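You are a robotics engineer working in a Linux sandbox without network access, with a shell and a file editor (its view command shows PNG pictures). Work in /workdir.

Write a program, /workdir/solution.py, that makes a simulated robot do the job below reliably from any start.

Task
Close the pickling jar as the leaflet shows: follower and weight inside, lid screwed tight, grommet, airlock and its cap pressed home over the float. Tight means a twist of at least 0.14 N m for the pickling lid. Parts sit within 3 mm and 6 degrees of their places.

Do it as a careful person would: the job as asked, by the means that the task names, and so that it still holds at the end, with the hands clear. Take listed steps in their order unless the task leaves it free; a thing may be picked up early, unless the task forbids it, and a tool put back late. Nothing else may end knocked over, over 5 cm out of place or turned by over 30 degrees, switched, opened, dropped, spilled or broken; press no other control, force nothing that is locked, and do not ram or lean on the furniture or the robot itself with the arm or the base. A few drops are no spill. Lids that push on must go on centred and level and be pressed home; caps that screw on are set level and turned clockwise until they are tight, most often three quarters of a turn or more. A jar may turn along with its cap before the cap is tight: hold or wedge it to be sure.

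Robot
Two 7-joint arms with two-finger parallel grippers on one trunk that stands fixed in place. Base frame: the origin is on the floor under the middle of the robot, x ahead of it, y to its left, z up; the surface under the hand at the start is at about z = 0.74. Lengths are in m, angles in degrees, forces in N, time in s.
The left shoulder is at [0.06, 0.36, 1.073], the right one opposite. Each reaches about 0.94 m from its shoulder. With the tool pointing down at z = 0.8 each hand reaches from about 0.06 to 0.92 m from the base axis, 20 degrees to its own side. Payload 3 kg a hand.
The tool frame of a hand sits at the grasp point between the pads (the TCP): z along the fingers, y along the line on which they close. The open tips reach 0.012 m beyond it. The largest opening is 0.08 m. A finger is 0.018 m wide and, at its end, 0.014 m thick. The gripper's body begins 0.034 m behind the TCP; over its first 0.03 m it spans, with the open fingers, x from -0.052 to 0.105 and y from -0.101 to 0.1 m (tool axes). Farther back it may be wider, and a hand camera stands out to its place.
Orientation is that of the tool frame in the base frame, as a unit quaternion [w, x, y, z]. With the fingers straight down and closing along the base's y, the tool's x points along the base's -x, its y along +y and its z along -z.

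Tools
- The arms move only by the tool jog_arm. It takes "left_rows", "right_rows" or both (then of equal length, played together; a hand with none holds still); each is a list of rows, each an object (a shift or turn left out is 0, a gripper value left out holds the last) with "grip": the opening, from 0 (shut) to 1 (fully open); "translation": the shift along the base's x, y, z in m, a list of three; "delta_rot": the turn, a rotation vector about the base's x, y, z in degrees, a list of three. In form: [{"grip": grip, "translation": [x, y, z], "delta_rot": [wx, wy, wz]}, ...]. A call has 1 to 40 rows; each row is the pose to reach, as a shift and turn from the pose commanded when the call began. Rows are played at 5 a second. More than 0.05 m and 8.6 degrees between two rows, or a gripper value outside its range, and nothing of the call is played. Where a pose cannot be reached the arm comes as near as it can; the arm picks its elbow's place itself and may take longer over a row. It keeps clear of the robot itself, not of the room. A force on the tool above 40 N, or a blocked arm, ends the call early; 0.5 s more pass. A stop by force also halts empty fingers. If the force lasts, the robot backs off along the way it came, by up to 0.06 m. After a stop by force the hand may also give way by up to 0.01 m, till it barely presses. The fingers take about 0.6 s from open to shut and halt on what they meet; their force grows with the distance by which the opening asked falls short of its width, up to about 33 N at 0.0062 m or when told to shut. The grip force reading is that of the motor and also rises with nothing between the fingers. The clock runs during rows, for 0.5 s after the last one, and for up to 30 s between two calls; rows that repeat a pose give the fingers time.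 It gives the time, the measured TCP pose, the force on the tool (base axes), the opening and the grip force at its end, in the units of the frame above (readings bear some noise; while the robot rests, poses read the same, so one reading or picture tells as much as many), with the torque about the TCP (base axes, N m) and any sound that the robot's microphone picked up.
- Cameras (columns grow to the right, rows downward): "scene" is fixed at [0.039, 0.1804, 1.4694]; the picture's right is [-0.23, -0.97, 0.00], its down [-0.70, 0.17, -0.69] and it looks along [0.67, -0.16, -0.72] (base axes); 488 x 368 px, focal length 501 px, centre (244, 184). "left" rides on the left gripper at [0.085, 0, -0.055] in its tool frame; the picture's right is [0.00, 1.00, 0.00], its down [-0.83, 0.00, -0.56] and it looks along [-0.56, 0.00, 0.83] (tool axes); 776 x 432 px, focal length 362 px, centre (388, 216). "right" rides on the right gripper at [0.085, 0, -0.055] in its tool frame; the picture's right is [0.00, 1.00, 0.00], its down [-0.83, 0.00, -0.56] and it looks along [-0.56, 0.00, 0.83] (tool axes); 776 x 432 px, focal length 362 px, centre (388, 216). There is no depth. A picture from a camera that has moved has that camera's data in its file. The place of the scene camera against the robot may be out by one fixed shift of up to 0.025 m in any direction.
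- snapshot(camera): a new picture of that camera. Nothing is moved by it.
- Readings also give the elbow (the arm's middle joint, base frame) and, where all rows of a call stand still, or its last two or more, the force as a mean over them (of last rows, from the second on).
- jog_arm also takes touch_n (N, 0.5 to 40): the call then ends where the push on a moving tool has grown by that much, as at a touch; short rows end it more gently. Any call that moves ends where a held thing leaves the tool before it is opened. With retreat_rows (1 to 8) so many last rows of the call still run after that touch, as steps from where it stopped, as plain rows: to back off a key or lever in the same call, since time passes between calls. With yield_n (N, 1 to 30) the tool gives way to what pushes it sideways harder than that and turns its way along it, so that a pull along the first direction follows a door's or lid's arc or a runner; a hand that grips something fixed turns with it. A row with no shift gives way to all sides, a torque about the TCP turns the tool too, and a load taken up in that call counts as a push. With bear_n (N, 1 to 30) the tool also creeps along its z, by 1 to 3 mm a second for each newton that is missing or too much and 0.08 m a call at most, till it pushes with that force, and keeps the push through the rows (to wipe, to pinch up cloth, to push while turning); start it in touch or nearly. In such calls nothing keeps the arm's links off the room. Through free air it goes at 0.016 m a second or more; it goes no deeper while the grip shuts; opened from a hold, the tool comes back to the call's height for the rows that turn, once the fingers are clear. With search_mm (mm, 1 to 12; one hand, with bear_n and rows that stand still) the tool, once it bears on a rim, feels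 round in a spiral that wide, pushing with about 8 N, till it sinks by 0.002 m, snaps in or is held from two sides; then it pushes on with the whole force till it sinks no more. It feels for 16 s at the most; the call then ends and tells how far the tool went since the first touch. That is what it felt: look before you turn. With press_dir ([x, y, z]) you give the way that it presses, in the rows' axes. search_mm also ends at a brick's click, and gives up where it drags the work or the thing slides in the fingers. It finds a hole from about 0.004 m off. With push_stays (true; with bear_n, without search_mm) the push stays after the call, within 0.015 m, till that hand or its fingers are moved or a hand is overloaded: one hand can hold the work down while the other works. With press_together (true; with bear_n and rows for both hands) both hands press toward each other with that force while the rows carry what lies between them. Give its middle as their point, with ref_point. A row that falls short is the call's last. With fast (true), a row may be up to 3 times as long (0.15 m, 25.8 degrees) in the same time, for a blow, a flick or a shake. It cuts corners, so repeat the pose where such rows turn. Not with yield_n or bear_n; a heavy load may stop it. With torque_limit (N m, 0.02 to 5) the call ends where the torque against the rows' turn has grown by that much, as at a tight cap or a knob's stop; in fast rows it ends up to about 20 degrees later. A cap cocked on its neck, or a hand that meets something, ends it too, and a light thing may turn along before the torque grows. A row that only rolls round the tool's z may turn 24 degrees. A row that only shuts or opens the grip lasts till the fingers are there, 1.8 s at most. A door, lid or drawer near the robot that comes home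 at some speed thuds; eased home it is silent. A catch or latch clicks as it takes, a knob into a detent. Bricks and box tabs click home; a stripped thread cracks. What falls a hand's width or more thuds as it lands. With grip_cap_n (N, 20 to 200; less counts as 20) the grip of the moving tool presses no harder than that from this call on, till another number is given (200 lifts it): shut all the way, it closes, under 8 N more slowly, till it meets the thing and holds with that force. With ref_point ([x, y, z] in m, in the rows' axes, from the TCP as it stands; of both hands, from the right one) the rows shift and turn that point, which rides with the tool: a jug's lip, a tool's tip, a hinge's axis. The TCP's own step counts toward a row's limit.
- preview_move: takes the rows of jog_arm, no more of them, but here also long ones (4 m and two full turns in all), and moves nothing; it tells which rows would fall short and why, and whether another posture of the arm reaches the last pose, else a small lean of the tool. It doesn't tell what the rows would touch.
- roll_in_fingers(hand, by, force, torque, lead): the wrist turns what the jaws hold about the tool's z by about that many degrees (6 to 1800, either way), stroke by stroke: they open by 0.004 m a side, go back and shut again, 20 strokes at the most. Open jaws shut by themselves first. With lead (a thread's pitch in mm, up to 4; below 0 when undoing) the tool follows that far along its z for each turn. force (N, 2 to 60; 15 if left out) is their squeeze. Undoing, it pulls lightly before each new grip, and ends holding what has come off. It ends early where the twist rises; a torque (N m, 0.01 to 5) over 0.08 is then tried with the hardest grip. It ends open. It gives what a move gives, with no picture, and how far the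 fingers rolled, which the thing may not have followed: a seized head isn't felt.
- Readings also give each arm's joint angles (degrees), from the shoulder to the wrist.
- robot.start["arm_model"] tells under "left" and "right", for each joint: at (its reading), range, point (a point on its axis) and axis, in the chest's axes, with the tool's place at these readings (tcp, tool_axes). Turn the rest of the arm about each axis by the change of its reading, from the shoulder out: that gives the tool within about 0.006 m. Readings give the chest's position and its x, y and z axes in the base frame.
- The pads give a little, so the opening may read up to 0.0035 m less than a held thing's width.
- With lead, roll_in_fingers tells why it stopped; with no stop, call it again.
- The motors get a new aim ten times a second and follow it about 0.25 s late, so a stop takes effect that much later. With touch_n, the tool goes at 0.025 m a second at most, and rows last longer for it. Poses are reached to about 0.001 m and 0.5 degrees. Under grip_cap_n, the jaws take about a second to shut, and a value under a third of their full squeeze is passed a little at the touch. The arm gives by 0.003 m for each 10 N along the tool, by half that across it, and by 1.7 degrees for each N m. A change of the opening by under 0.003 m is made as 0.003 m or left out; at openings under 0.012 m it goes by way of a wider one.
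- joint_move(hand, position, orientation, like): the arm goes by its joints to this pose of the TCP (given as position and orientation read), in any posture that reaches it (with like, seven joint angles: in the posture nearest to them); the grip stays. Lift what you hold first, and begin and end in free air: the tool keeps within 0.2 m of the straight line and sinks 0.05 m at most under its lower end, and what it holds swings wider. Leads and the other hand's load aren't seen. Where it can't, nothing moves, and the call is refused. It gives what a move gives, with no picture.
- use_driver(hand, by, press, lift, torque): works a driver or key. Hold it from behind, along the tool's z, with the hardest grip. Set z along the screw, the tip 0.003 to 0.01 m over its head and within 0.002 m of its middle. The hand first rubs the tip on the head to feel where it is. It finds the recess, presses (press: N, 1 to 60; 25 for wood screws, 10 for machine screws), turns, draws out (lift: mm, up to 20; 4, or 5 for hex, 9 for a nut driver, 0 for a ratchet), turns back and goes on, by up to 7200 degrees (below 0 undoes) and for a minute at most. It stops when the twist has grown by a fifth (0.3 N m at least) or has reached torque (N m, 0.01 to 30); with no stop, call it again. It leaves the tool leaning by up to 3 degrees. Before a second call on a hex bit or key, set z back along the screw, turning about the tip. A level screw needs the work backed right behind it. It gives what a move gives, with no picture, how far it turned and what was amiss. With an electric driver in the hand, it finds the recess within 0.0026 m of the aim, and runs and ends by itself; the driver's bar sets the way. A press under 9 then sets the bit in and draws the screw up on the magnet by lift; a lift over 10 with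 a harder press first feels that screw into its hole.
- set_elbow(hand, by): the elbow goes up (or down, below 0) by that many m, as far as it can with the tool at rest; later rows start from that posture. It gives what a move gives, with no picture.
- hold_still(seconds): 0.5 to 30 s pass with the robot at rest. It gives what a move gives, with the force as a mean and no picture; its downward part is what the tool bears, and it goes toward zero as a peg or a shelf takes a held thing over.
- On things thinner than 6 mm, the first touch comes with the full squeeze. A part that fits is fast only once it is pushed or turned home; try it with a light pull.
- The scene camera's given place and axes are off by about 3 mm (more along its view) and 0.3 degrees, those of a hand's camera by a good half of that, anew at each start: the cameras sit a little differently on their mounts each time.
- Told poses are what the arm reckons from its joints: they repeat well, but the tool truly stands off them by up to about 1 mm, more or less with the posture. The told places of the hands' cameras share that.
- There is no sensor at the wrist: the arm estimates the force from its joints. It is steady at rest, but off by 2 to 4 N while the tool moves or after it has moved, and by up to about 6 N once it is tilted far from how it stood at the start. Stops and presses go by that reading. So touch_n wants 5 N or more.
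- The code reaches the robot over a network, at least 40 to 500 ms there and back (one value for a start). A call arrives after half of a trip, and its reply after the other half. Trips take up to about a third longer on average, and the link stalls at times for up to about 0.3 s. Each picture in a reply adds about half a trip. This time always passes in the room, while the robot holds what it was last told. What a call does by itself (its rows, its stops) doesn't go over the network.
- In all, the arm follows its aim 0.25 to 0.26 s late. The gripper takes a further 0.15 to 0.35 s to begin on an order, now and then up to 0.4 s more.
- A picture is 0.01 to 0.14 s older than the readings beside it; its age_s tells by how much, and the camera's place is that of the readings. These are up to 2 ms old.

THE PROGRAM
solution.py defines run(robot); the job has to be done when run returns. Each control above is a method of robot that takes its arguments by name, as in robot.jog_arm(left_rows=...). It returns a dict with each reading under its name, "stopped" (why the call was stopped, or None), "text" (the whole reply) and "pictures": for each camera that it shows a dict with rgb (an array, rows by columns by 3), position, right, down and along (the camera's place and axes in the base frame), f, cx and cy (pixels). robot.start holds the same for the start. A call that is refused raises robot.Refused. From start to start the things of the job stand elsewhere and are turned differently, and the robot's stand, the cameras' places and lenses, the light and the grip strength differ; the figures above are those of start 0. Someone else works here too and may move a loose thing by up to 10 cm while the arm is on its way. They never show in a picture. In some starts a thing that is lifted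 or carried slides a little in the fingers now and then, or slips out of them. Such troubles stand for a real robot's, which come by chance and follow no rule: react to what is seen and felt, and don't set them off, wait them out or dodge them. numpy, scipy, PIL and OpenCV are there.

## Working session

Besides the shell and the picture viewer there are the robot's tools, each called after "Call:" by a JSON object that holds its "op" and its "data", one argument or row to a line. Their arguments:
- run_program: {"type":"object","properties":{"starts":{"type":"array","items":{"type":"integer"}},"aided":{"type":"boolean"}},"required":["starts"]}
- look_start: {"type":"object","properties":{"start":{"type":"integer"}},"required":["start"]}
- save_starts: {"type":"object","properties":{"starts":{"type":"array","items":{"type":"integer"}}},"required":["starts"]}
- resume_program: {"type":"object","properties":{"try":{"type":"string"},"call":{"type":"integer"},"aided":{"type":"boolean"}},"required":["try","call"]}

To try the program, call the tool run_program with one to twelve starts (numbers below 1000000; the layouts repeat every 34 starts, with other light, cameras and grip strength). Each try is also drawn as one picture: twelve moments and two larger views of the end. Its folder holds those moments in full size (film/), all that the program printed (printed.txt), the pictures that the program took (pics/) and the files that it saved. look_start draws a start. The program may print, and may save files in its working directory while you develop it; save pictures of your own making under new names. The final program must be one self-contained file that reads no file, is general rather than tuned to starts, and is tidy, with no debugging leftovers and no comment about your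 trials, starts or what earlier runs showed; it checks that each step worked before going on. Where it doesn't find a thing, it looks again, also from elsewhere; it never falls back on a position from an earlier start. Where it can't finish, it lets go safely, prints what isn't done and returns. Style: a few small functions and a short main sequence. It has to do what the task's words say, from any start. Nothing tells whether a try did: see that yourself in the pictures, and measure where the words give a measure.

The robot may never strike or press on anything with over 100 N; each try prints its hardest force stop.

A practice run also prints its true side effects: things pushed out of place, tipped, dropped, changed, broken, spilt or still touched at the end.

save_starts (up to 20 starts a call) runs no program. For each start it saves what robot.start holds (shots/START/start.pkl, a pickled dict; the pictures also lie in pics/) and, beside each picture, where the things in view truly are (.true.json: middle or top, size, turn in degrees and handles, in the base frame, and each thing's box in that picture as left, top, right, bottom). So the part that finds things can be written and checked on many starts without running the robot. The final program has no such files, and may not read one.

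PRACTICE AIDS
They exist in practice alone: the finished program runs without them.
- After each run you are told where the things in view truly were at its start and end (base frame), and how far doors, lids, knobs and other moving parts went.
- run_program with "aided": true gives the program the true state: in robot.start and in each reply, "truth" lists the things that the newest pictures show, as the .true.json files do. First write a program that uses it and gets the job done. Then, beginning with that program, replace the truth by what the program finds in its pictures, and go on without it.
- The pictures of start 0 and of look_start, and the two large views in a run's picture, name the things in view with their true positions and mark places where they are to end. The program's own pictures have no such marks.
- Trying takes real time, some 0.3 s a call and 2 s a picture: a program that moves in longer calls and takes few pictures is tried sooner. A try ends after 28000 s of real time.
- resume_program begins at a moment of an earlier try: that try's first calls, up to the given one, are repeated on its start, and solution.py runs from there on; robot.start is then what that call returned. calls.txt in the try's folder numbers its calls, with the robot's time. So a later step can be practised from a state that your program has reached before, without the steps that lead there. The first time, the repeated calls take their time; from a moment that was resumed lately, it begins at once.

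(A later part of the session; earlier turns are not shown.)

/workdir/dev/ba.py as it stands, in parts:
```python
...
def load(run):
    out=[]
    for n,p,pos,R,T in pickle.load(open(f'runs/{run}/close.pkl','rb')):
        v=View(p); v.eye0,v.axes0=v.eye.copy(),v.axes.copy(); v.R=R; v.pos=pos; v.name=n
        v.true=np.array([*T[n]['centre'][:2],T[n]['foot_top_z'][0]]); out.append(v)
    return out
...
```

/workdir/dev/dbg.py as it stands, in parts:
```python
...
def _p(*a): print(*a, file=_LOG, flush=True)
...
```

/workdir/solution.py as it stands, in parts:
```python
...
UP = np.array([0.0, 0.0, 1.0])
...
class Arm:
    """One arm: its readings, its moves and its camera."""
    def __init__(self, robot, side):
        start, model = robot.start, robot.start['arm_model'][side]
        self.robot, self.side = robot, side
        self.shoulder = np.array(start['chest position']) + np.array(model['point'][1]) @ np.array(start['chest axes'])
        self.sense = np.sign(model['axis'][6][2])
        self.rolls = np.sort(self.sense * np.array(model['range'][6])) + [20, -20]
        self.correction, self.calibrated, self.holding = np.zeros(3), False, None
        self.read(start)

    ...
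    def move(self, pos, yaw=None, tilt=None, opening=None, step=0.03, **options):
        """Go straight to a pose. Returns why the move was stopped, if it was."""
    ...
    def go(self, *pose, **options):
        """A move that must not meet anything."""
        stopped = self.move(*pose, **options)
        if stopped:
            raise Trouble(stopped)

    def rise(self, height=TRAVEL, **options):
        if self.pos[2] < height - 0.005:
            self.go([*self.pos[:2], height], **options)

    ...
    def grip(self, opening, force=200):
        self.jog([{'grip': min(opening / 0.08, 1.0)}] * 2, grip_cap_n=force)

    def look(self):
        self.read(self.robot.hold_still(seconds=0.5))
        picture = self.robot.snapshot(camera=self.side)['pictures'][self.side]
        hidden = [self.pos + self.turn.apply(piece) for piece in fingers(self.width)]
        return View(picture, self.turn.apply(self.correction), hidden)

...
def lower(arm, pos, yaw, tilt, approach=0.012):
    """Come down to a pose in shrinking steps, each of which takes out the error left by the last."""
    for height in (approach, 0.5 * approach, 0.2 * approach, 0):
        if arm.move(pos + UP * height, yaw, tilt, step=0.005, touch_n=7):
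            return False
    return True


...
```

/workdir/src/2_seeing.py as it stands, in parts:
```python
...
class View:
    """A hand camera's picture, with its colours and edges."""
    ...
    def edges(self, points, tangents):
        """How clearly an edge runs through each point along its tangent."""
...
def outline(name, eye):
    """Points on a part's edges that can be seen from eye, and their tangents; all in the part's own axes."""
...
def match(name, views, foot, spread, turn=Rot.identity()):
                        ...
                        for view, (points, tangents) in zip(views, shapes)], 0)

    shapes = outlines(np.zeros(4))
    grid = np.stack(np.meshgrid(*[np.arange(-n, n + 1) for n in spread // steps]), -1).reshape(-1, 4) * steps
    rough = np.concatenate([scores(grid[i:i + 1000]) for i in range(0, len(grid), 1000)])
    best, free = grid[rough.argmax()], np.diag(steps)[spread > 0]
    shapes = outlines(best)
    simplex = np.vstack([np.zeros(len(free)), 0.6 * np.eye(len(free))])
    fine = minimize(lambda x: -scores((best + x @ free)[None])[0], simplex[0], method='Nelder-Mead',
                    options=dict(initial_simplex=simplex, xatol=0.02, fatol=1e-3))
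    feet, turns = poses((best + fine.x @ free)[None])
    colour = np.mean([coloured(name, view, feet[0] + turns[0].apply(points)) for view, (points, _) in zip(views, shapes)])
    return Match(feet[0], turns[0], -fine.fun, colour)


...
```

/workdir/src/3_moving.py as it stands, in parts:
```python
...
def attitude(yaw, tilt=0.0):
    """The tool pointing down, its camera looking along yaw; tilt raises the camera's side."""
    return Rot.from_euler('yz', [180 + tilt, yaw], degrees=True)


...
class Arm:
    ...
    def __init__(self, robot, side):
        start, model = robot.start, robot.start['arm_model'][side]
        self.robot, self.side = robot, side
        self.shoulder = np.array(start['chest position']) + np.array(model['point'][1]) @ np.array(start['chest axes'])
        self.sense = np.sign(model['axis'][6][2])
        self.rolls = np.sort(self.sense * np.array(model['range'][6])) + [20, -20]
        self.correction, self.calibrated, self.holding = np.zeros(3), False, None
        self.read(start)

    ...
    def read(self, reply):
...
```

View /workdir/v/a.png

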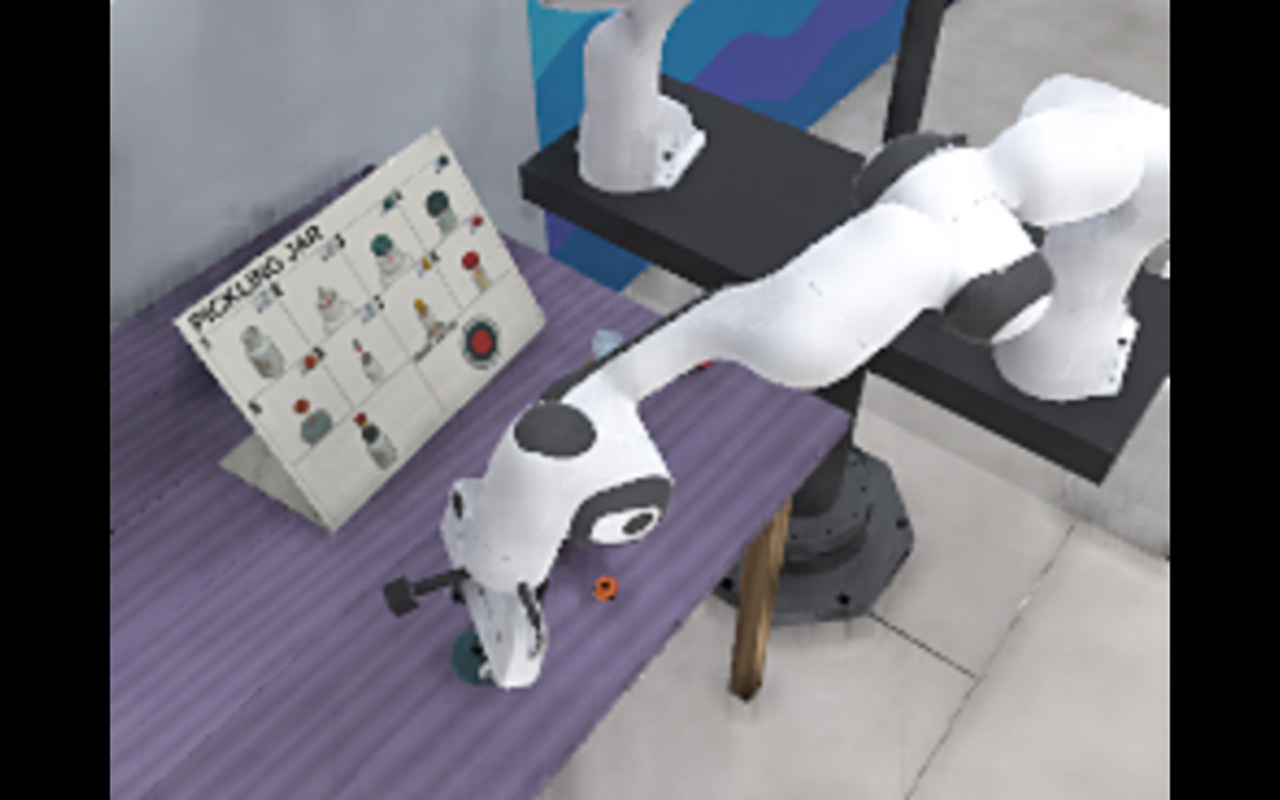

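```bash
cd /workdir && python3 - <<'E'
import cv2, numpy as np, glob
ims=[]
for f in ['runs/017_start0/pics/223_right.png','runs/017_start0/pics/243_right.png','runs/017_start0/pics/211_right.png']:
    im=cv2.imread(f)[::-1,::-1]
    ims.append(cv2.resize(im[40:340,238:538],None,fx=1.6,fy=1.6,interpolation=cv2.INTER_CUBIC))
cv2.imwrite('v/a.png',np.hstack(ims))
E
for s in 8 10 5; do grep -A12 'line_up grommet' runs/017_start$s/log.txt | grep 'match grommet' | cut -c1-200; grep -A14 'take grommet' runs/017_start$s/log.txt | grep grip_cap | cut -c1-200; done; grep -h 'match' runs/017_start*/log.txt | awk '{for(i=1;i<=NF;i++) if($i=="clar" && $(i+1)<0.5) print}' | cut -c1-170
```

```text
     match grommet x1 [ 0.7855 -0.0848  0.9263] d [ 3.3 -0.2 -2.5] lean -1.3 clar 0.95 col 0.89 | truth err [-0.5  3.  -2.7] tilt 0
#215 367.2 r [0.4957, -0.147, 0.7623] yaw 34.9 tilt -0.0,-0.3 F [0.3, -1.5, 0.4] Tz 0.13 w 0.0222 g 3.7 {'grip_cap_n': 20}
     match grommet x1 [ 0.7714 -0.0846  0.9279] d [ 2.6 -0.4 -1.2] lean -0.6 clar 1.02 col 0.87 | truth err [-0.5  2.3 -1.1] tilt 0
#183 346.3 r [0.492, -0.0216, 0.7628] yaw 82.8 tilt -0.2,-0.1 F [0.1, -2.1, 2.3] Tz 0.13 w 0.0231 g 1.5 {'grip_cap_n': 20}
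     match grommet x1 [ 0.5445 -0.1763  0.9268] d [ 4.   0.3 -2.5] lean -0.5 clar 1.00 col 0.89 | truth err [-1.4  3.6 -3.2] tilt 1
#199 330.7 r [0.6099, -0.0947, 0.7631] yaw 25.7 tilt -0.4,0.0 F [2.1, -0.7, -0.8] Tz 0.03 w 0.0234 g 1.7 {'grip_cap_n': 20}
     match jar x4 [ 0.6916 -0.1461  0.74  ] d [  7.6 -18.1   0. ] lean 0.0 clar 0.46 col 0.59 | truth err [ 0.6 -1.1  0. ] tilt 0
     match jar x4 [0.6419 0.0298 0.74  ] d [ 5.9 -7.2  0. ] lean 0.0 clar 0.48 col 0.71 | truth err [ 0.9 -0.2  0. ] tilt 0
     match jar x4 [ 0.5537 -0.2041  0.74  ] d [  4.7 -16.1   0. ] lean 0.0 clar 0.45 col 0.60 | truth err [-1.3 -2.1  0. ] tilt 0
```

View /workdir/v/a.png

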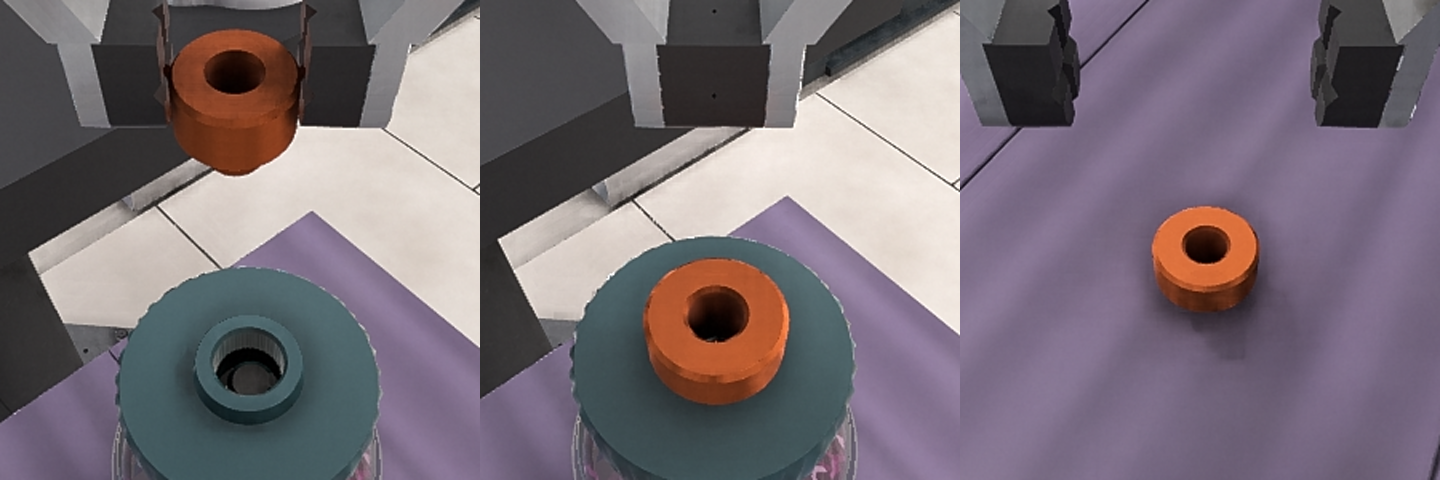

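```bash
cd /workdir && cat > dev/oval.py <<'E'
import sys, re, json, glob, numpy as np, cv2
sys.path.insert(0,'.')
src=''.join(open(f).read() for f in sorted(glob.glob('src/[1-3]_*.py')))
exec(src)
for run in sys.argv[1:]:
    L=open(run+'/log.txt').read().split('\n')
    i=[k for k,l in enumerate(L) if 'line_up grommet' in l][0]
    corr=[np.array(re.findall(r'-?[\d.]+',l),float)/1000 for l in L[:i] if 'correction' in l][-1]
    j=[k for k in range(i,len(L)) if 'match grommet' in L[k]][0]
    mv=[l for l in L[i:j] if ' yaw ' in l][-1]
    nums=lambda s: np.array(re.findall(r'-?\d+\.?\d*',s),float)
    br=re.findall(r'\[([^\]]*)\]',L[j]); foot=nums(br[0])-nums(br[2])/1000
    pos=nums(re.findall(r'\[([^\]]*)\]',mv)[0]); yaw=float(re.search(r'yaw (\S+)',mv)[1]); w=float(re.search(r' w (\S+)',mv)[1]); g=re.search(r' g (\S+)',mv)[1]
    best=None
    for f in glob.glob(run+'/pics/*.json'):
        d=json.load(open(f))
        if 'position' not in d or 'scene' in f: continue
        e=np.linalg.norm(np.array(d['position'])-(pos+attitude(yaw).apply([.085,0,-.055])))
        if best is None or e<best[0]: best=(e,f,d)
    e,f,d=best; d['rgb']=cv2.imread(f[:-5]+'.png')[...,::-1]
    turn=attitude(yaw)
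    v=View(d,turn.apply(corr),[])
    R=Rot.from_euler('z',yaw,degrees=True)
    def score(x):
        A=R.as_matrix()@np.diag([x[0],x[1],1]); ft=foot+R.apply(x[2:5])/1000
        p,t=outline('grommet',np.linalg.inv(A)@(v.eye-ft))
        return -v.edges((ft+p@A.T)[None],(t@A.T)[None]).mean()
    res=[]
    for sx in (1,1.05,1.1):
      for sy in (.88,.94,1):
        x0=np.array([sx,sy,0,0,0.]); r=minimize(score,x0,method='Nelder-Mead',options=dict(initial_simplex=np.vstack([x0,x0+np.diag([.02,.02,.3,.3,.3])]),maxfev=300))
        res.append((r.fun,r.x))
    res.sort(key=lambda a:a[0])
    print(run,f,round(e,4),'w',w,w/.026,'g',g,[ (round(a,2),np.round(x,3).tolist()) for a,x in res[:3]])
E
python3 dev/oval.py runs/017_start0 runs/017_start8 runs/017_start10 runs/017_start5 runs/016_start51
```

```text
runs/017_start0 runs/017_start0/pics/223_right.json 0.0008 w 0.0224 0.8615384615384616 g 3.2 [(np.float64(-1.29), [1.026, 0.87, 1.108, 0.251, -0.53]), (np.float64(-1.29), [1.041, 0.88, 2.04, 0.266, -1.194]), (np.float64(-1.28), [1.02, 0.868, 0.967, 0.257, -0.46])]
runs/017_start8 runs/017_start8/pics/259_right.json 0.0004 w 0.0222 0.8538461538461539 g 3.6 [(np.float64(-1.29), [1.035, 0.894, 0.821, -0.611, -1.353]), (np.float64(-1.29), [1.031, 0.891, 0.591, -0.616, -1.198]), (np.float64(-1.29), [1.036, 0.894, 0.984, -0.613, -1.47])]
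runs/017_start10 runs/017_start10/pics/086_right.json 0.0008 w 0.0231 0.8884615384615384 g 1.5 [(np.float64(-0.22), [1.38, 0.65, -2.391, 2.2, -3.071]), (np.float64(-0.17), [0.957, 1.09, -1.149, 1.734, -0.501]), (np.float64(-0.12), [1.155, 0.793, -0.103, 0.362, 0.413])]
runs/017_start5 runs/017_start5/pics/242_right.json 0.0007 w 0.0234 0.9 g 1.6 [(np.float64(-1.18), [1.008, 0.928, 2.163, 0.341, -2.083]), (np.float64(-1.18), [0.99, 0.924, 1.224, 0.286, -1.428]), (np.float64(-1.18), [0.991, 0.924, 1.254, 0.285, -1.451])]
runs/016_start51 runs/016_start51/pics/200_left.json 0.0011 w 0.023 0.8846153846153847 g 1.8 [(np.float64(-1.0), [1.037, 0.943, 1.156, -0.469, -1.235]), (np.float64(-1.0), [1.035, 0.942, 1.032, -0.462, -1.141]), (np.float64(-1.0), [1.042, 0.946, 1.419, -0.465, -1.423])]
```

```bash
cd /workdir && for s in 8 10 5; do echo == $s; awk '/>> (push_on|line_up)/{on=1} />> (fetch|drop_in|screw_on)/{on=0} on' runs/017_start$s/log.txt | awk '/line_up (grommet|airlock|cap)/{on=1} /line_up (float|lid|weight|follower)/{on=0} on' | grep "push_on\|touch_n': 6\|bear_n\|match" | sed 's/the force on the tool changed.*//; s/yaw.*F \[/F [/' | cut -c1-150; done
```

```text
== 8
     match lid x1 [ 0.8001 -0.1163  0.867 ] d [ 5.2 -3.1 -0. ] lean 0.0 clar 0.92 col 0.89 | truth err [ 1.1 -0.3  0. ] tilt 0
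     match grommet x1 [ 0.7855 -0.0848  0.9263] d [ 3.3 -0.2 -2.5] lean -1.3 clar 0.95 col 0.89 | truth err [-0.5  3.  -2.7] tilt 0
     match lid x1 [ 0.8001 -0.1164  0.867 ] d [ 0. -0. -0.] lean 0.0 clar 0.92 col 0.89 | truth err [ 1.1 -0.4  0. ] tilt 0
>> push_on grommet
#226 383.8 r [0.8014, -0.1201, 0.9111] F [-1.5, -0.4, -0.2] Tz 0.09 w 0.025 g 11.7 {'touch_n': 6} stopped in row 6 (right hand): 
#234 392.5 r [0.8004, -0.1169, 0.9208] F [0.0, -0.7, 0.6] Tz 0.04 w 0.0 g 28.6 {'touch_n': 6} stopped in row 2 (right hand): 
#235 394.3 r [0.8002, -0.1169, 0.9113] F [-3.7, -4.5, 14.1] Tz 0.01 w 0.0 g 28.8 {'bear_n': 15} heard: snap
#236 396.0 r [0.8003, -0.1169, 0.9112] F [-9.3, -7.0, 32.0] Tz 0.08 w 0.0 g 29.0 {'bear_n': 30}
     match grommet x1 [ 0.8    -0.1169  0.8826] d [-0.1 -0.5  1.6] lean 0.0 clar 1.35 col 0.86 | truth err [ 1.  -0.9  1.6] tilt 0
== 10
     match lid x1 [ 0.7822 -0.1126  0.8672] d [ 2.2 -1.9  0.2] lean 0.0 clar 0.73 col 0.87 | truth err [ 0.2 -0.6  0.3] tilt 0
     match grommet x1 [ 0.7714 -0.0846  0.9279] d [ 2.6 -0.4 -1.2] lean -0.6 clar 1.02 col 0.87 | truth err [-0.5  2.3 -1.1] tilt 0
     match lid x1 [ 0.7822 -0.1126  0.8673] d [ 0.  -0.   0.3] lean 0.0 clar 0.73 col 0.87 | truth err [ 0.2 -0.6  0.4] tilt 0
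>> push_on grommet
#194 364.7 r [0.783, -0.1141, 0.9089] F [-0.2, -2.2, 1.3] Tz 0.0 w 0.0238 g 4.0 {'touch_n': 6} stopped in row 6 (right hand): 
#202 376.1 r [0.7826, -0.1132, 0.9123] F [0.7, -2.2, 1.0] Tz 0.23 w 0.0 g 27.0 {'touch_n': 6} stopped in row 5 (right hand): 
#203 378.0 r [0.7829, -0.1132, 0.9121] F [-4.4, -4.4, 14.6] Tz 0.21 w 0.0 g 26.9 {'bear_n': 15}
#204 380.0 r [0.7834, -0.1126, 0.9112] F [-9.3, -6.5, 30.1] Tz 0.15 w 0.0 g 27.1 {'bear_n': 30} heard: snap
     match grommet x1 [ 0.7824 -0.113   0.8828] d [ 0.2 -0.4  1.8] lean 0.0 clar 1.37 col 0.85 | truth err [ 0.4 -1.   1.8] tilt 0
     match grommet x1 [ 0.7827 -0.1136  0.8841] d [ 0.5 -1.   3.1] lean 0.0 clar 1.52 col 0.88 | truth err [ 0.7 -1.6  3.1] tilt 0
     match airlock x1 [ 0.7744 -0.089   0.939 ] d [ 0.4 -0.4  0.6] lean -0.9 clar 0.79 col 0.95 | truth err [0.5 0.4 0. ] tilt 0
     match grommet x1 [ 0.7827 -0.1136  0.8844] d [ 0.  -0.1  3.4] lean 0.0 clar 1.52 col 0.87 | truth err [ 0.7 -1.6  3.4] tilt 0
>> push_on airlock
#229 419.2 r [0.7821, -0.1123, 0.9557] F [-0.5, -0.8, 2.1] Tz 0.04 w 0.0339 g 17.8 {'touch_n': 6} stopped in row 6 (right hand): 
#237 430.4 r [0.783, -0.1139, 0.9626] F [-0.3, -2.2, 2.7] Tz -0.05 w 0.0199 g 0.2 {'touch_n': 6}
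#238 432.4 r [0.7829, -0.1136, 0.9622] F [-1.6, -3.8, 15.3] Tz -0.01 w 0.0203 g 1.0 {'bear_n': 15}
#239 434.3 r [0.7832, -0.1138, 0.9609] F [-4.7, -6.2, 30.7] Tz 0.06 w 0.0206 g 2.6 {'bear_n': 30} heard: snap
     match airlock x1 [ 0.782  -0.1125  0.8835] d [-0.7  1.1  0.5] lean 0.0 clar 1.07 col 0.69 | truth err [ 0.  -0.5  0.5] tilt 0
     match float x1 [ 0.7831 -0.1137  0.9152] d [ 0.8 -0.9  1.2] lean 0.0 clar 1.18 col 0.58 | truth err [0.1 0.3 1.2] tilt 0
     match cap x1 [ 0.7743 -0.0879  0.9893] d [ 0.9 -0.1  0.2] lean -0.9 clar 1.16 col 0.84 | truth err [ 0.3  1.  -0.5] tilt 1
     match airlock x1 [ 0.7824 -0.1125  0.8837] d [-0.7  1.2  0.7] lean 0.0 clar 0.83 col 0.57 | truth err [ 0.4 -0.5  0.7] tilt 0
>> push_on cap
#289 514.5 r [0.7827, -0.113, 0.9642] F [-0.5, -2.4, 2.4] Tz 0.08 w 0.0403 g 19.9 {'touch_n': 6} stopped in row 5 (right hand): 
#297 525.6 r [0.7823, -0.1123, 0.9661] F [0.4, -0.9, 2.9] Tz -0.03 w 0.0 g 27.4 {'touch_n': 6} stopped in row 5 (right hand): 
#298 527.6 r [0.7827, -0.1123, 0.9647] F [-2.7, -2.5, 14.4] Tz -0.01 w 0.0 g 26.7 {'bear_n': 15} heard: snap
#299 529.6 r [0.783, -0.1123, 0.9644] F [-3.6, -3.7, 29.3] Tz -0.03 w 0.0 g 26.6 {'bear_n': 30} heard: pop
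     match cap x1 [ 0.7826 -0.1124  0.9406] d [0.2 0.  0.6] lean 0.0 clar 1.20 col 0.91 | truth err [ 0.6 -0.4  0.9] tilt 0
== 5
     match lid x1 [ 0.5606 -0.2051  0.866 ] d [ 6.8 -2.1 -1. ] lean 0.0 clar 0.89 col 0.88 | truth err [-0.4 -0.1 -1. ] tilt 0
     match grommet x1 [ 0.5445 -0.1763  0.9268] d [ 4.   0.3 -2.5] lean -0.5 clar 1.00 col 0.89 | truth err [-1.4  3.6 -3.2] tilt 1
     match lid x1 [ 0.5606 -0.2051  0.8659] d [ 0.  -0.  -1.1] lean 0.0 clar 0.89 col 0.88 | truth err [-0.4 -0.1 -1. ] tilt 0
>> push_on grommet
#210 346.4 r [0.5619, -0.2077, 0.9116] F [2.1, -0.1, -0.3] Tz -0.06 w 0.0248 g 12.3 {'touch_n': 6} stopped in row 3 (right hand): 
#218 355.5 r [0.5613, -0.2055, 0.9126] F [2.7, 0.0, -0.3] Tz -0.07 w 0.0 g 34.8 {'touch_n': 6} stopped in row 5 (right hand): 
#219 357.2 r [0.561, -0.2055, 0.9114] F [-1.0, -1.3, 13.4] Tz -0.01 w 0.0 g 34.6 {'bear_n': 15} heard: snap
#220 359.0 r [0.5613, -0.2055, 0.9114] F [-4.4, -2.9, 31.3] Tz -0.03 w 0.0 g 34.7 {'bear_n': 30}
     match grommet x1 [ 0.5609 -0.2052  0.8811] d [ 0.3 -0.2  0.1] lean 0.0 clar 1.36 col 0.87 | truth err [-0.1 -0.2  0.1] tilt 0
     match grommet x1 [ 0.5607 -0.2057  0.8834] d [ 0.1 -0.6  2.4] lean 0.0 clar 1.46 col 0.91 | truth err [-0.3 -0.7  2.4] tilt 0
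     match airlock x1 [ 0.541  -0.2222  0.9393] d [ 1.5 -0.2  0.6] lean -0.5 clar 0.72 col 0.95 | truth err [-0.7 -1.   0.3] tilt 0
     match grommet x1 [ 0.5607 -0.2057  0.8832] d [-0.1 -0.1  2.2] lean 0.0 clar 1.46 col 0.91 | truth err [-0.3 -0.7  2.2] tilt 0
>> push_on airlock
#246 399.1 l [0.5601, -0.2063, 0.9555] F [1.2, -1.9, 2.5] Tz -0.04 w 0.0339 g 19.0 {'touch_n': 6} stopped in row 5 (left hand): 
#254 408.6 l [0.5602, -0.2058, 0.9628] F [-0.4, 2.2, 1.3] Tz 0.15 w 0.02 g 0.4 {'touch_n': 6} stopped in row 5 (left hand): 
#255 410.4 l [0.5605, -0.2056, 0.9624] F [-4.0, 0.7, 14.6] Tz 0.1 w 0.0203 g 1.6 {'bear_n': 15}
#256 412.1 l [0.5603, -0.2061, 0.9616] F [-7.1, 3.4, 31.1] Tz 0.08 w 0.0208 g 3.7 {'bear_n': 30} heard: snap
     match airlock x1 [ 0.5601 -0.2062  0.8838] d [-0.5 -0.5  0.8] lean 0.0 clar 1.16 col 0.77 | truth err [-0.9 -1.2  0.8] tilt 0
     match float x1 [ 0.5607 -0.2059  0.9142] d [0.6 0.5 0.2] lean 0.0 clar 1.20 col 0.67 | truth err [-1.3 -0.9  0.2] tilt 0
     match cap x1 [ 0.5399 -0.2237  0.9897] d [ 0.6 -0.4  0.2] lean -0.5 clar 1.24 col 0.97 | truth err [-1.1 -0.7 -0.1] tilt 1
     match airlock x1 [ 0.5603 -0.2064  0.8837] d [-0.3 -0.5  0.7] lean 0.0 clar 0.97 col 0.54 | truth err [-0.7 -1.4  0.7] tilt 0
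>> push_on cap
#306 480.9 l [0.5613, -0.2064, 0.9642] F [-2.0, -0.8, 1.6] Tz 0.06 w 0.0402 g 17.3 {'touch_n': 6} stopped in row 5 (left hand): 
#314 490.4 l [0.5607, -0.2063, 0.9665] F [0.2, -1.1, 3.0] Tz 0.15 w 0.0 g 33.2 {'touch_n': 6} stopped in row 6 (left hand): 
#315 492.1 l [0.5612, -0.2063, 0.966] F [-0.3, -1.0, 14.8] Tz 0.1 w 0.0 g 33.1 {'bear_n': 15}
#316 493.9 l [0.5615, -0.2069, 0.9648] F [-4.9, 1.4, 29.1] Tz 0.0 w 0.0 g 32.7 {'bear_n': 30} heard: snap, pop
     match cap x1 [ 0.5604 -0.2066  0.9403] d [ 0.  -0.2  0.3] lean 0.0 clar 1.54 col 0.98 | truth err [-0.6 -0.6  0.5] tilt 0
```

```bash
cd /workdir && for s in 0 8 10 5 3; do echo == $s; awk '/>> line_up/{n=0; on=1} on&&/match/{n++; if(n==2){print; on=0}}' runs/017_start$s/log.txt | cut -c6-150;  grep -h 'match' runs/017_start$s/log.txt | awk '{for(i=1;i<=NF;i++) if($i=="clar" && $(i+1)<0.44) print "   LOW", $0}' | cut -c1-150; done
```

```text
== 0
match follower x1 [0.3884 0.0674 0.9208] d [-1.3  0.2  1.1] lean -0.9 clar 0.82 col 0.62 | truth err [ 0.6 -0.7  0.8] tilt 1
match weight x1 [0.3879 0.0671 0.9197] d [-0.   0.2  0. ] lean -0.4 clar 1.25 col 0.80 | truth err [-0.   0.  -0.3] tilt 1
match lid x1 [0.3939 0.0311 0.9165] d [-0.7  0.8 -3.5] lean -0.2 clar 0.90 col 0.97 | truth err [-0.1  0.2  0.5] tilt 0
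match grommet x1 [0.383  0.0709 0.9255] d [ 5.6 -0.3 -3.3] lean -2.4 clar 0.91 col 0.92 | truth err [-4.7  3.7 -3.5] tilt 0
match airlock x1 [0.389  0.0692 0.9386] d [ 0.2 -0.1 -0. ] lean -0.3 clar 0.83 col 0.99 | truth err [-0.7  0.  -0.4] tilt 0
match float x1 [0.396  0.0648 0.9872] d [-0.6 -0.8 -2.1] lean -1.0 clar 1.27 col 0.94 | truth err [0.1 0.6 0.2] tilt 1
== 8
match follower x1 [ 0.788  -0.0917  0.9216] d [-1.8 -0.4  1. ] lean 0.3 clar 0.87 col 0.37 | truth err [-0.  -1.6  0.6] tilt 0
match weight x1 [ 0.7872 -0.0907  0.9206] d [-0.3 -0.5  0.2] lean -0.3 clar 1.26 col 0.32 | truth err [ 0.2  0.3 -0.4] tilt 0
match lid x1 [ 0.7743 -0.125   0.9212] d [-1.7  0.4  0.2] lean -0.1 clar 0.97 col 0.96 | truth err [1.3 0.  0.2] tilt 0
match grommet x1 [ 0.7855 -0.0848  0.9263] d [ 3.3 -0.2 -2.5] lean -1.3 clar 0.95 col 0.89 | truth err [-0.5  3.  -2.7] tilt 0
== 10
match follower x1 [ 0.7729 -0.0886  0.9216] d [-1.9 -0.5  2.2] lean -0.4 clar 0.74 col 0.36 | truth err [ 0.9 -1.7  1.6] tilt 0
match weight x1 [ 0.7716 -0.0869  0.9204] d [-0.1  0.1 -0.2] lean -0.4 clar 1.05 col 0.29 | truth err [-0.3  0.   0.4] tilt 1
match lid x1 [ 0.7591 -0.1219  0.921 ] d [-1.4 -0.4  1.1] lean -0.2 clar 0.75 col 0.92 | truth err [1.1 0.1 1. ] tilt 0
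match grommet x1 [ 0.7714 -0.0846  0.9279] d [ 2.6 -0.4 -1.2] lean -0.6 clar 1.02 col 0.87 | truth err [-0.5  2.3 -1.1] tilt 0
match airlock x1 [ 0.7744 -0.089   0.939 ] d [ 0.4 -0.4  0.6] lean -0.9 clar 0.79 col 0.95 | truth err [0.5 0.4 0. ] tilt 0
match float x1 [ 0.7735 -0.0899  0.9892] d [ 0.6 -0.  -0. ] lean -0.3 clar 1.14 col 0.63 | truth err [0.5 0.9 0.2] tilt 0
match cap x1 [ 0.7743 -0.0879  0.9893] d [ 0.9 -0.1  0.2] lean -0.9 clar 1.16 col 0.84 | truth err [ 0.3  1.  -0.5] tilt 1
== 5
match follower x1 [ 0.5357 -0.2189  0.9212] d [-0.4 -0.7  0.9] lean -0.5 clar 0.78 col 0.86 | truth err [-0.2  0.2  1.2] tilt 0
match weight x1 [ 0.5458 -0.1771  0.9199] d [ 0.4 -0.3 -0.7] lean -0.2 clar 1.18 col 0.39 | truth err [-0.2  0.8 -1.1] tilt 1
match lid x1 [ 0.5684 -0.1822  0.9206] d [-0.7 -0.3  0.7] lean 0.7 clar 1.07 col 0.67 | truth err [-0.6 -1.   0.7] tilt 0
match grommet x1 [ 0.5445 -0.1763  0.9268] d [ 4.   0.3 -2.5] lean -0.5 clar 1.00 col 0.89 | truth err [-1.4  3.6 -3.2] tilt 1
match airlock x1 [ 0.541  -0.2222  0.9393] d [ 1.5 -0.2  0.6] lean -0.5 clar 0.72 col 0.95 | truth err [-0.7 -1.   0.3] tilt 0
match float x1 [ 0.5402 -0.2226  0.9887] d [1.1 0.5 0.1] lean 0.1 clar 1.15 col 0.94 | truth err [-1.7 -1.7 -0.3] tilt 1
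match cap x1 [ 0.5399 -0.2237  0.9897] d [ 0.6 -0.4  0.2] lean -0.5 clar 1.24 col 0.97 | truth err [-1.1 -0.7 -0.1] tilt 1
== 3
match follower x1 [0.6257 0.05   0.9201] d [-0.2 -0.1  1. ] lean -0.9 clar 0.84 col 0.48 | truth err [-0.1 -0.2  1.1] tilt 0
match weight x1 [0.6263 0.0509 0.9211] d [ 0.1 -0.2  0.4] lean -0.2 clar 1.21 col 0.55 | truth err [-0.7 -0.1  0.1] tilt 0
```

```bash
cd /workdir && for s in 0 8 10 5; do echo == $s; awk '/>> screw_on/{on=1} />> fetch/{on=0} on' runs/017_start$s/log.txt | grep "bear_n\|touch_n': 6" | sed -E 's/^#[0-9]+ [0-9.]+ . \[[^,]*, [^,]*, ([0-9.]+)\] yaw ([^ ]*) tilt.* Tz ([^ ]*) .*\}(.*)/\1:\3\4/; s/stopped in.*/TOUCH/' | sed 's/^0\.//' | tr '\n' ' '; echo;  awk '/>> screw_on/{on=1} />> fetch/{on=0} on' runs/017_start$s/log.txt | tail -7 | cut -c1-170; done
```

```text
== 0
8991:0.08 TOUCH 8922:0.12 892:-0.05 8918:-0.16 8917:-0.06 8914:0.04 8912:-0.19 891:-0.14 8909:-0.09 8909:-0.24 8907:-0.12 8905:-0.11 8904:-0.15 8899:-0.08 8897:-0.01 8895:0.08 8894:0.02 8893:0.13 8891:0.18 8889:0.11 8863:-0.11 8861:-0.02 8859:0.11 8857:0.17 8855:0.01 8854:0.03 8852:-0.04 885:-0.16 8849:-0.09 8847:0.06 8846:-0.03 8842:-0.09 8841:-0.07 884:-0.1 8838:-0.19 8837:-0.09 8834:0.2 8833:0.39 
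#166 282.9 r [0.4061, 0.0536, 0.8834] yaw -15.4 tilt -0.4,-0.2 F [-1.6, -2.4, 21.0] Tz 0.2 w 0.0602 g 31.2 {'bear_n': 20}
#167 284.7 r [0.4077, 0.0533, 0.8833] yaw -29.9 tilt -0.3,-0.2 F [1.5, -2.6, 18.2] Tz 0.39 w 0.0602 g 31.3 {'bear_n': 20}
#168 286.5 r [0.4077, 0.0533, 0.8833] yaw -29.8 tilt -0.3,-0.2 F [0.4, -1.1, -1.4] Tz 0.0 w 0.0741 g 0.0 {'grip_cap_n': 200}
#169 288.1 r [0.4056, 0.0517, 0.9088] yaw -30.7 tilt -0.3,-0.2 F [0.9, -0.3, -1.6] Tz -0.14 w 0.0741 g 0.1 
#170 289.1 r [0.4273, 0.0382, 0.9294] yaw -30.6 tilt -0.1,-0.1 F [0.3, 0.7, 0.0] Tz -0.16 w 0.0741 g 0.0 
#172 snap
     match lid x1 [0.4081 0.0531 0.8671] d [2.1 2.2 0.1] lean 0.0 clar 0.85 col 0.93 | truth err [0.1 0.1 0.2] tilt 0
== 8
8897:0.29 8895:0.24 8894:0.12 8891:0.14 889:0.04 8886:0.09 8884:0.07 8882:0.16 8882:0.15 888:0.15 8879:0.01 8877:0.0 8875:0.11 8873:0.04 8871:-0.08 8869:0.17 8868:0.11 8866:0.07 8865:0.1 8865:0.1 8865:0.1 8862:0.01 8859:0.14 8857:-0.08 8856:0.06 8854:0.09 8854:-0.03 8852:0.0 885:0.02 8849:0.15 8847:0.04 8845:0.04 8844:0.01 884:0.0 8838:0.01 8838:0.1 8836:0.16 8833:0.01 8834:0.23 8836:0.12 8836:0.17 8836:0.21 8836:0.2 8835:0.45 
#199 344.0 r [0.8003, -0.1165, 0.8836] yaw 148.1 tilt 0.4,-0.2 F [0.7, -1.9, 20.3] Tz 0.2 w 0.0601 g 35.4 {'bear_n': 20}
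#200 345.8 r [0.7996, -0.1163, 0.8835] yaw 133.5 tilt 0.3,-0.2 F [-2.0, -4.4, 19.9] Tz 0.45 w 0.0601 g 35.2 {'bear_n': 20}
#201 347.6 r [0.7995, -0.1161, 0.8829] yaw 133.6 tilt 0.3,-0.1 F [-1.7, -0.2, -0.1] Tz 0.06 w 0.0741 g 0.0 {'grip_cap_n': 200}
#202 349.2 r [0.7973, -0.1159, 0.9051] yaw 133.1 tilt -0.1,0.0 F [-0.8, -0.8, -0.7] Tz -0.18 w 0.0741 g 0.1 
#203 350.3 r [0.7775, -0.0945, 0.9292] yaw 133.1 tilt -0.1,0.0 F [-0.2, -1.0, -1.0] Tz -0.02 w 0.0741 g 0.0 
#205 snap
     match lid x1 [ 0.8001 -0.1162  0.8673] d [ 5.2 -3.   0.3] lean 0.0 clar 0.85 col 0.88 | truth err [ 1.1 -0.2  0.3] tilt 0
== 10
8888:0.08 8885:0.0 8882:0.09 8879:0.08 8875:0.06 8871:-0.03 8868:0.14 8865:-0.02 8863:0.05 886:0.11 8856:0.03 8853:0.17 8852:0.1 885:-0.02 8849:0.11 8847:0.06 8845:0.06 8844:0.09 8842:0.07 8838:-0.05 8832:-0.02 8829:0.02 8825:0.05 8823:0.12 8822:0.04 8821:0.16 8818:0.04 8815:0.05 8814:0.1 8812:-0.03 8811:-0.09 8809:-0.08 8805:0.16 8804:0.1 8802:0.07 8801:0.0 8801:0.22 8799:0.18 8799:0.3 
#167 318.1 r [0.7827, -0.1134, 0.8799] yaw -61.4 tilt -0.4,0.2 F [2.2, -3.0, 19.1] Tz 0.18 w 0.0602 g 33.3 {'bear_n': 20}
#168 320.1 r [0.7823, -0.1131, 0.8799] yaw -76.9 tilt 0.1,0.2 F [-2.8, -3.9, 19.9] Tz 0.3 w 0.0602 g 33.4 {'bear_n': 20}
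#169 322.1 r [0.7826, -0.1133, 0.8797] yaw -77.0 tilt 0.1,0.1 F [-1.1, -0.2, 1.2] Tz 0.02 w 0.0742 g 0.0 {'grip_cap_n': 200}
#170 323.9 r [0.7797, -0.1115, 0.9022] yaw -77.0 tilt 0.1,0.1 F [0.2, -1.3, -0.2] Tz -0.05 w 0.0742 g 0.2 
#171 325.1 r [0.7855, -0.1351, 0.9295] yaw -76.9 tilt 0.1,0.1 F [-0.1, -2.3, -0.2] Tz 0.08 w 0.0742 g 0.0 
#173 snap
     match lid x1 [ 0.782  -0.1121  0.8679] d [ 2.1 -1.4  0.9] lean 0.0 clar 0.64 col 0.92 | truth err [ 0.  -0.1  0.9] tilt 0
== 5
8882:0.06 TOUCH 8882:0.09 8879:-0.02 8879:0.05 8881:0.18 8879:0.04 8879:0.09 8876:-0.04 8873:0.08 887:0.05 8868:0.05 8864:0.12 8859:0.1 8857:0.08 8855:0.03 8855:0.07 8854:0.04 8853:0.05 8851:0.04 885:0.1 8848:0.06 8847:0.03 8846:0.1 8844:0.05 8844:0.16 8841:0.14 8841:0.12 8838:0.06 8837:0.16 8834:0.16 8831:0.06 8829:0.01 8827:-0.03 8826:0.11 8825:0.27 8822:0.07 882:0.22 8818:0.38 
#182 299.9 l [0.5613, -0.2058, 0.882] yaw 156.2 tilt 0.8,0.3 F [1.4, 0.5, 20.7] Tz 0.22 w 0.0611 g 44.8 {'bear_n': 20}
#183 301.6 l [0.5608, -0.2063, 0.8818] yaw 141.5 tilt 0.8,0.2 F [1.6, 1.9, 20.0] Tz 0.38 w 0.0611 g 44.2 {'bear_n': 20}
#184 303.2 l [0.5608, -0.2063, 0.8818] yaw 141.5 tilt 0.7,0.2 F [0.1, -0.2, 0.3] Tz 0.1 w 0.0741 g 0.1 {'grip_cap_n': 200}
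#185 304.8 l [0.5585, -0.2044, 0.9038] yaw 140.7 tilt 0.0,-0.3 F [-0.2, -0.1, 0.6] Tz 0.08 w 0.0741 g 0.0 
#186 305.8 l [0.5345, -0.1879, 0.9289] yaw 140.7 tilt 0.1,-0.3 F [-0.5, -0.8, -1.1] Tz 0.05 w 0.0741 g 0.0 
#188 snap
     match lid x1 [ 0.5604 -0.2063  0.8676] d [ 6.6 -3.3  0.6] lean 0.0 clar 0.69 col 0.88 | truth err [-0.6 -1.3  0.6] tilt 0
```

```bash
cd /workdir && for r in runs/016_start51 runs/017_start{0,8,10,5}; do echo == $r; grep -a "heard\|>> push_on\|>> drop_in\|>> screw" $r/log.txt | sed -E 's/^#[0-9]+ .*\] Tz [^ ]* w [^ ]* g [^ ]* //' | tr '\n' ' ' | cut -c1-600; echo; done; cat dev/study.py | head -40; cat dev/truth.py
```

```text
== runs/016_start51
>> drop_in follower >> drop_in weight >> screw_on lid >> push_on grommet {'bear_n': 15} heard: snap >> push_on airlock {'bear_n': 30} heard: snap >> drop_in float >> push_on cap {'bear_n': 30} heard: snap 

== runs/017_start0
>> drop_in follower >> drop_in weight >> screw_on lid >> push_on grommet >> push_on airlock {'bear_n': 30} heard: snap >> drop_in float  heard: thud, thud  heard: thud, thud 

== runs/017_start8
>> drop_in follower >> drop_in weight >> screw_on lid >> push_on grommet {'bear_n': 15} heard: snap 

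== runs/017_start10
>> drop_in follower >> drop_in weight >> screw_on lid >> push_on grommet {'bear_n': 30} heard: snap >> push_on airlock {'bear_n': 30} heard: snap >> drop_in float >> push_on cap {'bear_n': 15} heard: snap {'bear_n': 30} heard: pop 

== runs/017_start5
>> drop_in follower >> drop_in weight >> screw_on lid >> push_on grommet {'bear_n': 15} heard: snap >> push_on airlock {'bear_n': 30} heard: snap >> drop_in float >> push_on cap {'bear_n': 30} heard: snap, pop  heard: snap 

import sys; sys.path.insert(0,'dev')
from motion import *
from truth import layout
DIA = dict(follower=0.011, weight=0.04, lid=0.062, grommet=0.026, airlock=0.034, float=0.02, cap=0.041)
GZ = dict(follower=0.772, weight=0.764, lid=0.755, grommet=0.762, airlock=0.802, float=0.776, cap=0.754)
class A:
    def __init__(s, side): s.side=side; s.shoulder=np.array([0.06,0.36 if side=='left' else -0.36,1.073])
arms=[A('left'),A('right')]
sizes=set()
for s in range(34):
    T=layout(s)
    miss=[k for k in ['jar','block','leaflet',*DIA] if k not in T]
    if miss: print(s,'missing',miss); continue
    for k in T: sizes.add((k,tuple(T[k]['size'])))
    jar=np.array(T['jar']['centre'][:2]); leaf=(T['leaflet']['centre'][:2],T['leaflet']['yaw']+180)
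    done=[]; line=f'{s:2d} jar'
    for a in arms:
        d=np.linalg.norm(jar-a.shoulder[:2])
        g=min((clearance(*b,[],leaf) if (b:=arm_points(a,np.array([*jar,0.88]),y,0,0.08)) else -1) for y in range(0,360,20))
        line+=f' {d:.2f}/{g*1000:4.0f}'
    for n in DIA:
        cols=[(*t['centre'][:2],max(t['size'][:2])/2*(1.42 if k=='block' else 1),t['foot_top_z'][1]) for k,t in T.items() if k not in (n,'leaflet',*done)]
        if 'lid' in done: cols.append((*jar,0.031,0.9))
        if 'airlock' in done: cols.append((*jar,0.02,0.95))
        p=np.array([*T[n]['centre'][:2],GZ[n]])
        line+=f' | {n[:3]}'
        for a in arms:
            r=plan_grasp(a,p,min(0.08,DIA[n]+0.02),cols,leaf)
            line+= '   --' if r is None else f' {r[1]*1000:4.0f}'
        done.append(n)
    print(line)
print(sorted(sizes))
import json, glob, pickle, numpy as np
NAMES = dict(jar='pickling jar', follower='pickle follower', weight='pickling weight', lid='pickling lid', grommet='rubber grommet', airlock='airlock', float='airlock float', cap='airlock cap', block='drying block', leaflet='pickling jar leaflet')
def layout(s):
    T = {}
    for f in glob.glob(f'/workdir/shots/{s % 34}/pics/*.true.json'):
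        for t in json.load(open(f))['things']:
            for k, n in NAMES.items():
                if t['name'] == n: T[k] = t
    return T
```

```bash
cd /workdir && for s in 10 5; do echo == $s; tail -13 runs/017_start$s/log.txt | cut -c1-190 | head -12; done; grep -a -B3 -A3 "pop" runs/0{09,10,11,12}*/printed.txt runs/0{09,10,11,12}*/log.txt 2>/dev/null | cut -c1-220 | head -40
```

```text
== 10
#294 521.7 r [0.7829, -0.1123, 0.9781] yaw 109.1 tilt -0.3,0.2 F [0.1, -0.4, 2.2] Tz 0.11 w 0.0 g 27.7 {'touch_n': 7}
#295 522.7 r [0.7825, -0.1123, 0.9744] yaw 109.1 tilt 0.2,-0.1 F [0.2, -1.0, 1.9] Tz -0.01 w 0.0 g 27.3 {'touch_n': 7}
#296 523.6 r [0.7821, -0.1127, 0.9713] yaw 109.1 tilt 0.2,0.0 F [0.5, -1.6, 2.0] Tz -0.05 w 0.0 g 27.2 {'touch_n': 7}
#297 525.6 r [0.7823, -0.1123, 0.9661] yaw 109.1 tilt -0.3,0.0 F [0.4, -0.9, 2.9] Tz -0.03 w 0.0 g 27.4 {'touch_n': 6} stopped in row 5 (right hand): the force on the tool changed by as much
#298 527.6 r [0.7827, -0.1123, 0.9647] yaw 109.1 tilt -0.2,-0.3 F [-2.7, -2.5, 14.4] Tz -0.01 w 0.0 g 26.7 {'bear_n': 15} heard: snap
#299 529.6 r [0.783, -0.1123, 0.9644] yaw 109.1 tilt -0.1,-0.7 F [-3.6, -3.7, 29.3] Tz -0.03 w 0.0 g 26.6 {'bear_n': 30} heard: pop
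#300 531.4 r [0.7821, -0.1128, 0.9795] yaw 109.1 tilt -0.1,0.3 F [-0.3, -0.7, 0.3] Tz -0.04 w 0.0 g 27.2 
#301 532.5 r [0.7739, -0.0884, 0.9923] yaw 109.1 tilt -0.1,0.4 F [0.0, 0.4, 0.4] Tz 0.18 w 0.0 g 26.9 
#303 snap
     match cap x1 [ 0.7826 -0.1124  0.9406] d [0.2 0.  0.6] lean 0.0 clar 1.20 col 0.91 | truth err [ 0.6 -0.4  0.9] tilt 0
#304 535.9 r [0.7742, -0.0885, 1.09] yaw 109.1 tilt -0.4,-0.1 F [-0.1, -2.5, 1.1] Tz 0.02 w 0.0 g 27.2 
#305 541.1 r [0.25, -0.4202, 1.3026] yaw -0.1 tilt 0.2,0.1 F [1.2, -1.3, 0.6] Tz 0.17 w 0.0 g 26.7 
== 5
#311 487.1 l [0.5605, -0.2068, 0.9777] yaw -138.3 tilt 0.2,0.2 F [-0.5, -0.3, -0.1] Tz 0.02 w 0.0 g 32.7 {'touch_n': 7}
#312 487.9 l [0.5594, -0.2064, 0.9749] yaw -138.4 tilt -0.3,0.0 F [0.1, 0.8, 0.9] Tz 0.11 w 0.0 g 33.5 {'touch_n': 7}
#313 488.6 l [0.5608, -0.2073, 0.9736] yaw -138.4 tilt 0.4,-0.3 F [-1.3, 2.1, 3.9] Tz 0.17 w 0.0 g 32.6 {'touch_n': 7}
#314 490.4 l [0.5607, -0.2063, 0.9665] yaw -138.4 tilt 0.2,0.1 F [0.2, -1.1, 3.0] Tz 0.15 w 0.0 g 33.2 {'touch_n': 6} stopped in row 6 (left hand): the force on the tool changed by as much a
#315 492.1 l [0.5612, -0.2063, 0.966] yaw -138.4 tilt 0.2,0.4 F [-0.3, -1.0, 14.8] Tz 0.1 w 0.0 g 33.1 {'bear_n': 15}
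#316 493.9 l [0.5615, -0.2069, 0.9648] yaw -138.5 tilt -0.1,0.7 F [-4.9, 1.4, 29.1] Tz 0.0 w 0.0 g 32.7 {'bear_n': 30} heard: snap, pop
#317 495.4 l [0.5607, -0.2054, 0.9829] yaw -138.5 tilt -0.1,-0.4 F [0.1, -0.9, 1.6] Tz 0.07 w 0.0 g 33.2  heard: snap
#318 497.0 l [0.5419, -0.2236, 0.992] yaw -138.6 tilt 0.3,-0.1 F [0.3, -1.1, -1.1] Tz 0.16 w 0.0 g 33.5 
#320 snap
     match cap x1 [ 0.5604 -0.2066  0.9403] d [ 0.  -0.2  0.3] lean 0.0 clar 1.54 col 0.98 | truth err [-0.6 -0.6  0.5] tilt 0
#321 500.4 l [0.5416, -0.2233, 1.0902] yaw -138.6 tilt 0.3,-0.2 F [-0.1, -0.6, -0.4] Tz 0.2 w 0.0 g 33.1 
#322 505.9 l [0.2493, 0.42, 1.3026] yaw 0.1 tilt -0.5,0.3 F [0.4, -0.6, 0.8] Tz -0.03 w 0.0 g 33.2 
runs/012_start17/printed.txt-   309.4 l [0.5961 0.1162 0.9553] yaw -24.6 z [0.011 0.004] F [ 0.   1.1 14.4] T [0.08 0.17 0.16] w 0.0405 g 18.3 {'bear_n': 15}
runs/012_start17/printed.txt-      TRUTH cap {'centre': [0.595, 0.115, 0.947], 'yaw': -116.0, 'tilt': 0, 'foot_top_z': [0.941, 0.954]}
runs/012_start17/printed.txt-      TRUTH airlock {'centre': [0.595, 0.116, 0.916], 'yaw': -112.0, 'tilt': 0, 'foot_top_z': [0.883, 0.949]}
runs/012_start17/printed.txt:   311.1 l [0.5965 0.1154 0.9529] yaw -24.5 z [0.013 0.003] F [-0.8  3.8 19.4] T [0.02 0.15 0.08] w 0.0405 g 18.4 {'bear_n': 20} heard: snap, pop
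runs/012_start17/printed.txt-      TRUTH cap {'centre': [0.595, 0.115, 0.946], 'yaw': -116.0, 'tilt': 1, 'foot_top_z': [0.94, 0.953]}
runs/012_start17/printed.txt-      TRUTH airlock {'centre': [0.595, 0.115, 0.916], 'yaw': -112.0, 'tilt': 1, 'foot_top_z': [0.883, 0.95]}
runs/012_start17/printed.txt-   312.8 l [0.5965 0.1156 0.9474] yaw -24.5 z [ 0.012 -0.001] F [-0.8  3.2 19.9] T [-0.07  0.1   0.17] w 0.0408 g 19.1 {'bear_n': 25} heard: snap
```

```bash
cd /workdir && cat > dev/mkx.sh <<'E'
#!/bin/bash
# usage: mkx.sh experiment.py  -> solution.py = src + experiment (redefines run) + logger
cd /workdir; cat src/[0-9]_*.py > solution.py
python3 - >> solution.py <<'P'
import pickle
s=pickle.load(open('/workdir/shots/3/start.pkl','rb'))
print('_MODEL =', repr(s['arm_model']))
P
cat "$1" dev/dbg.py >> solution.py; python3 -m py_compile solution.py
E
chmod +x dev/mkx.sh
cat > dev/x1.py <<'E'
def run(robot):
    robot.start.setdefault('arm_model', _MODEL)
    _p(sorted(robot.start), robot.start.get('heard'))
    arm = Arm(robot, 'right')
    p = np.array([0.7824, -0.1124, 0.9545])
    arm.rise(1.0)
    arm.go([*p[:2], 0.99], arm.yaw, 0, opening=0.057)
    lower(arm, p, arm.yaw, 0)
    arm.grip(0, 20)
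    for k in range(5):
        arm.move(p + UP * 0.003 * (k + 1), step=0.001)
        arm.look()
        _p({k: _T[k]['centre'] for k in ('jar', 'lid', 'grommet', 'airlock', 'cap')})
E
dev/mkx.sh dev/x1.py
```

```text
(no output)
```

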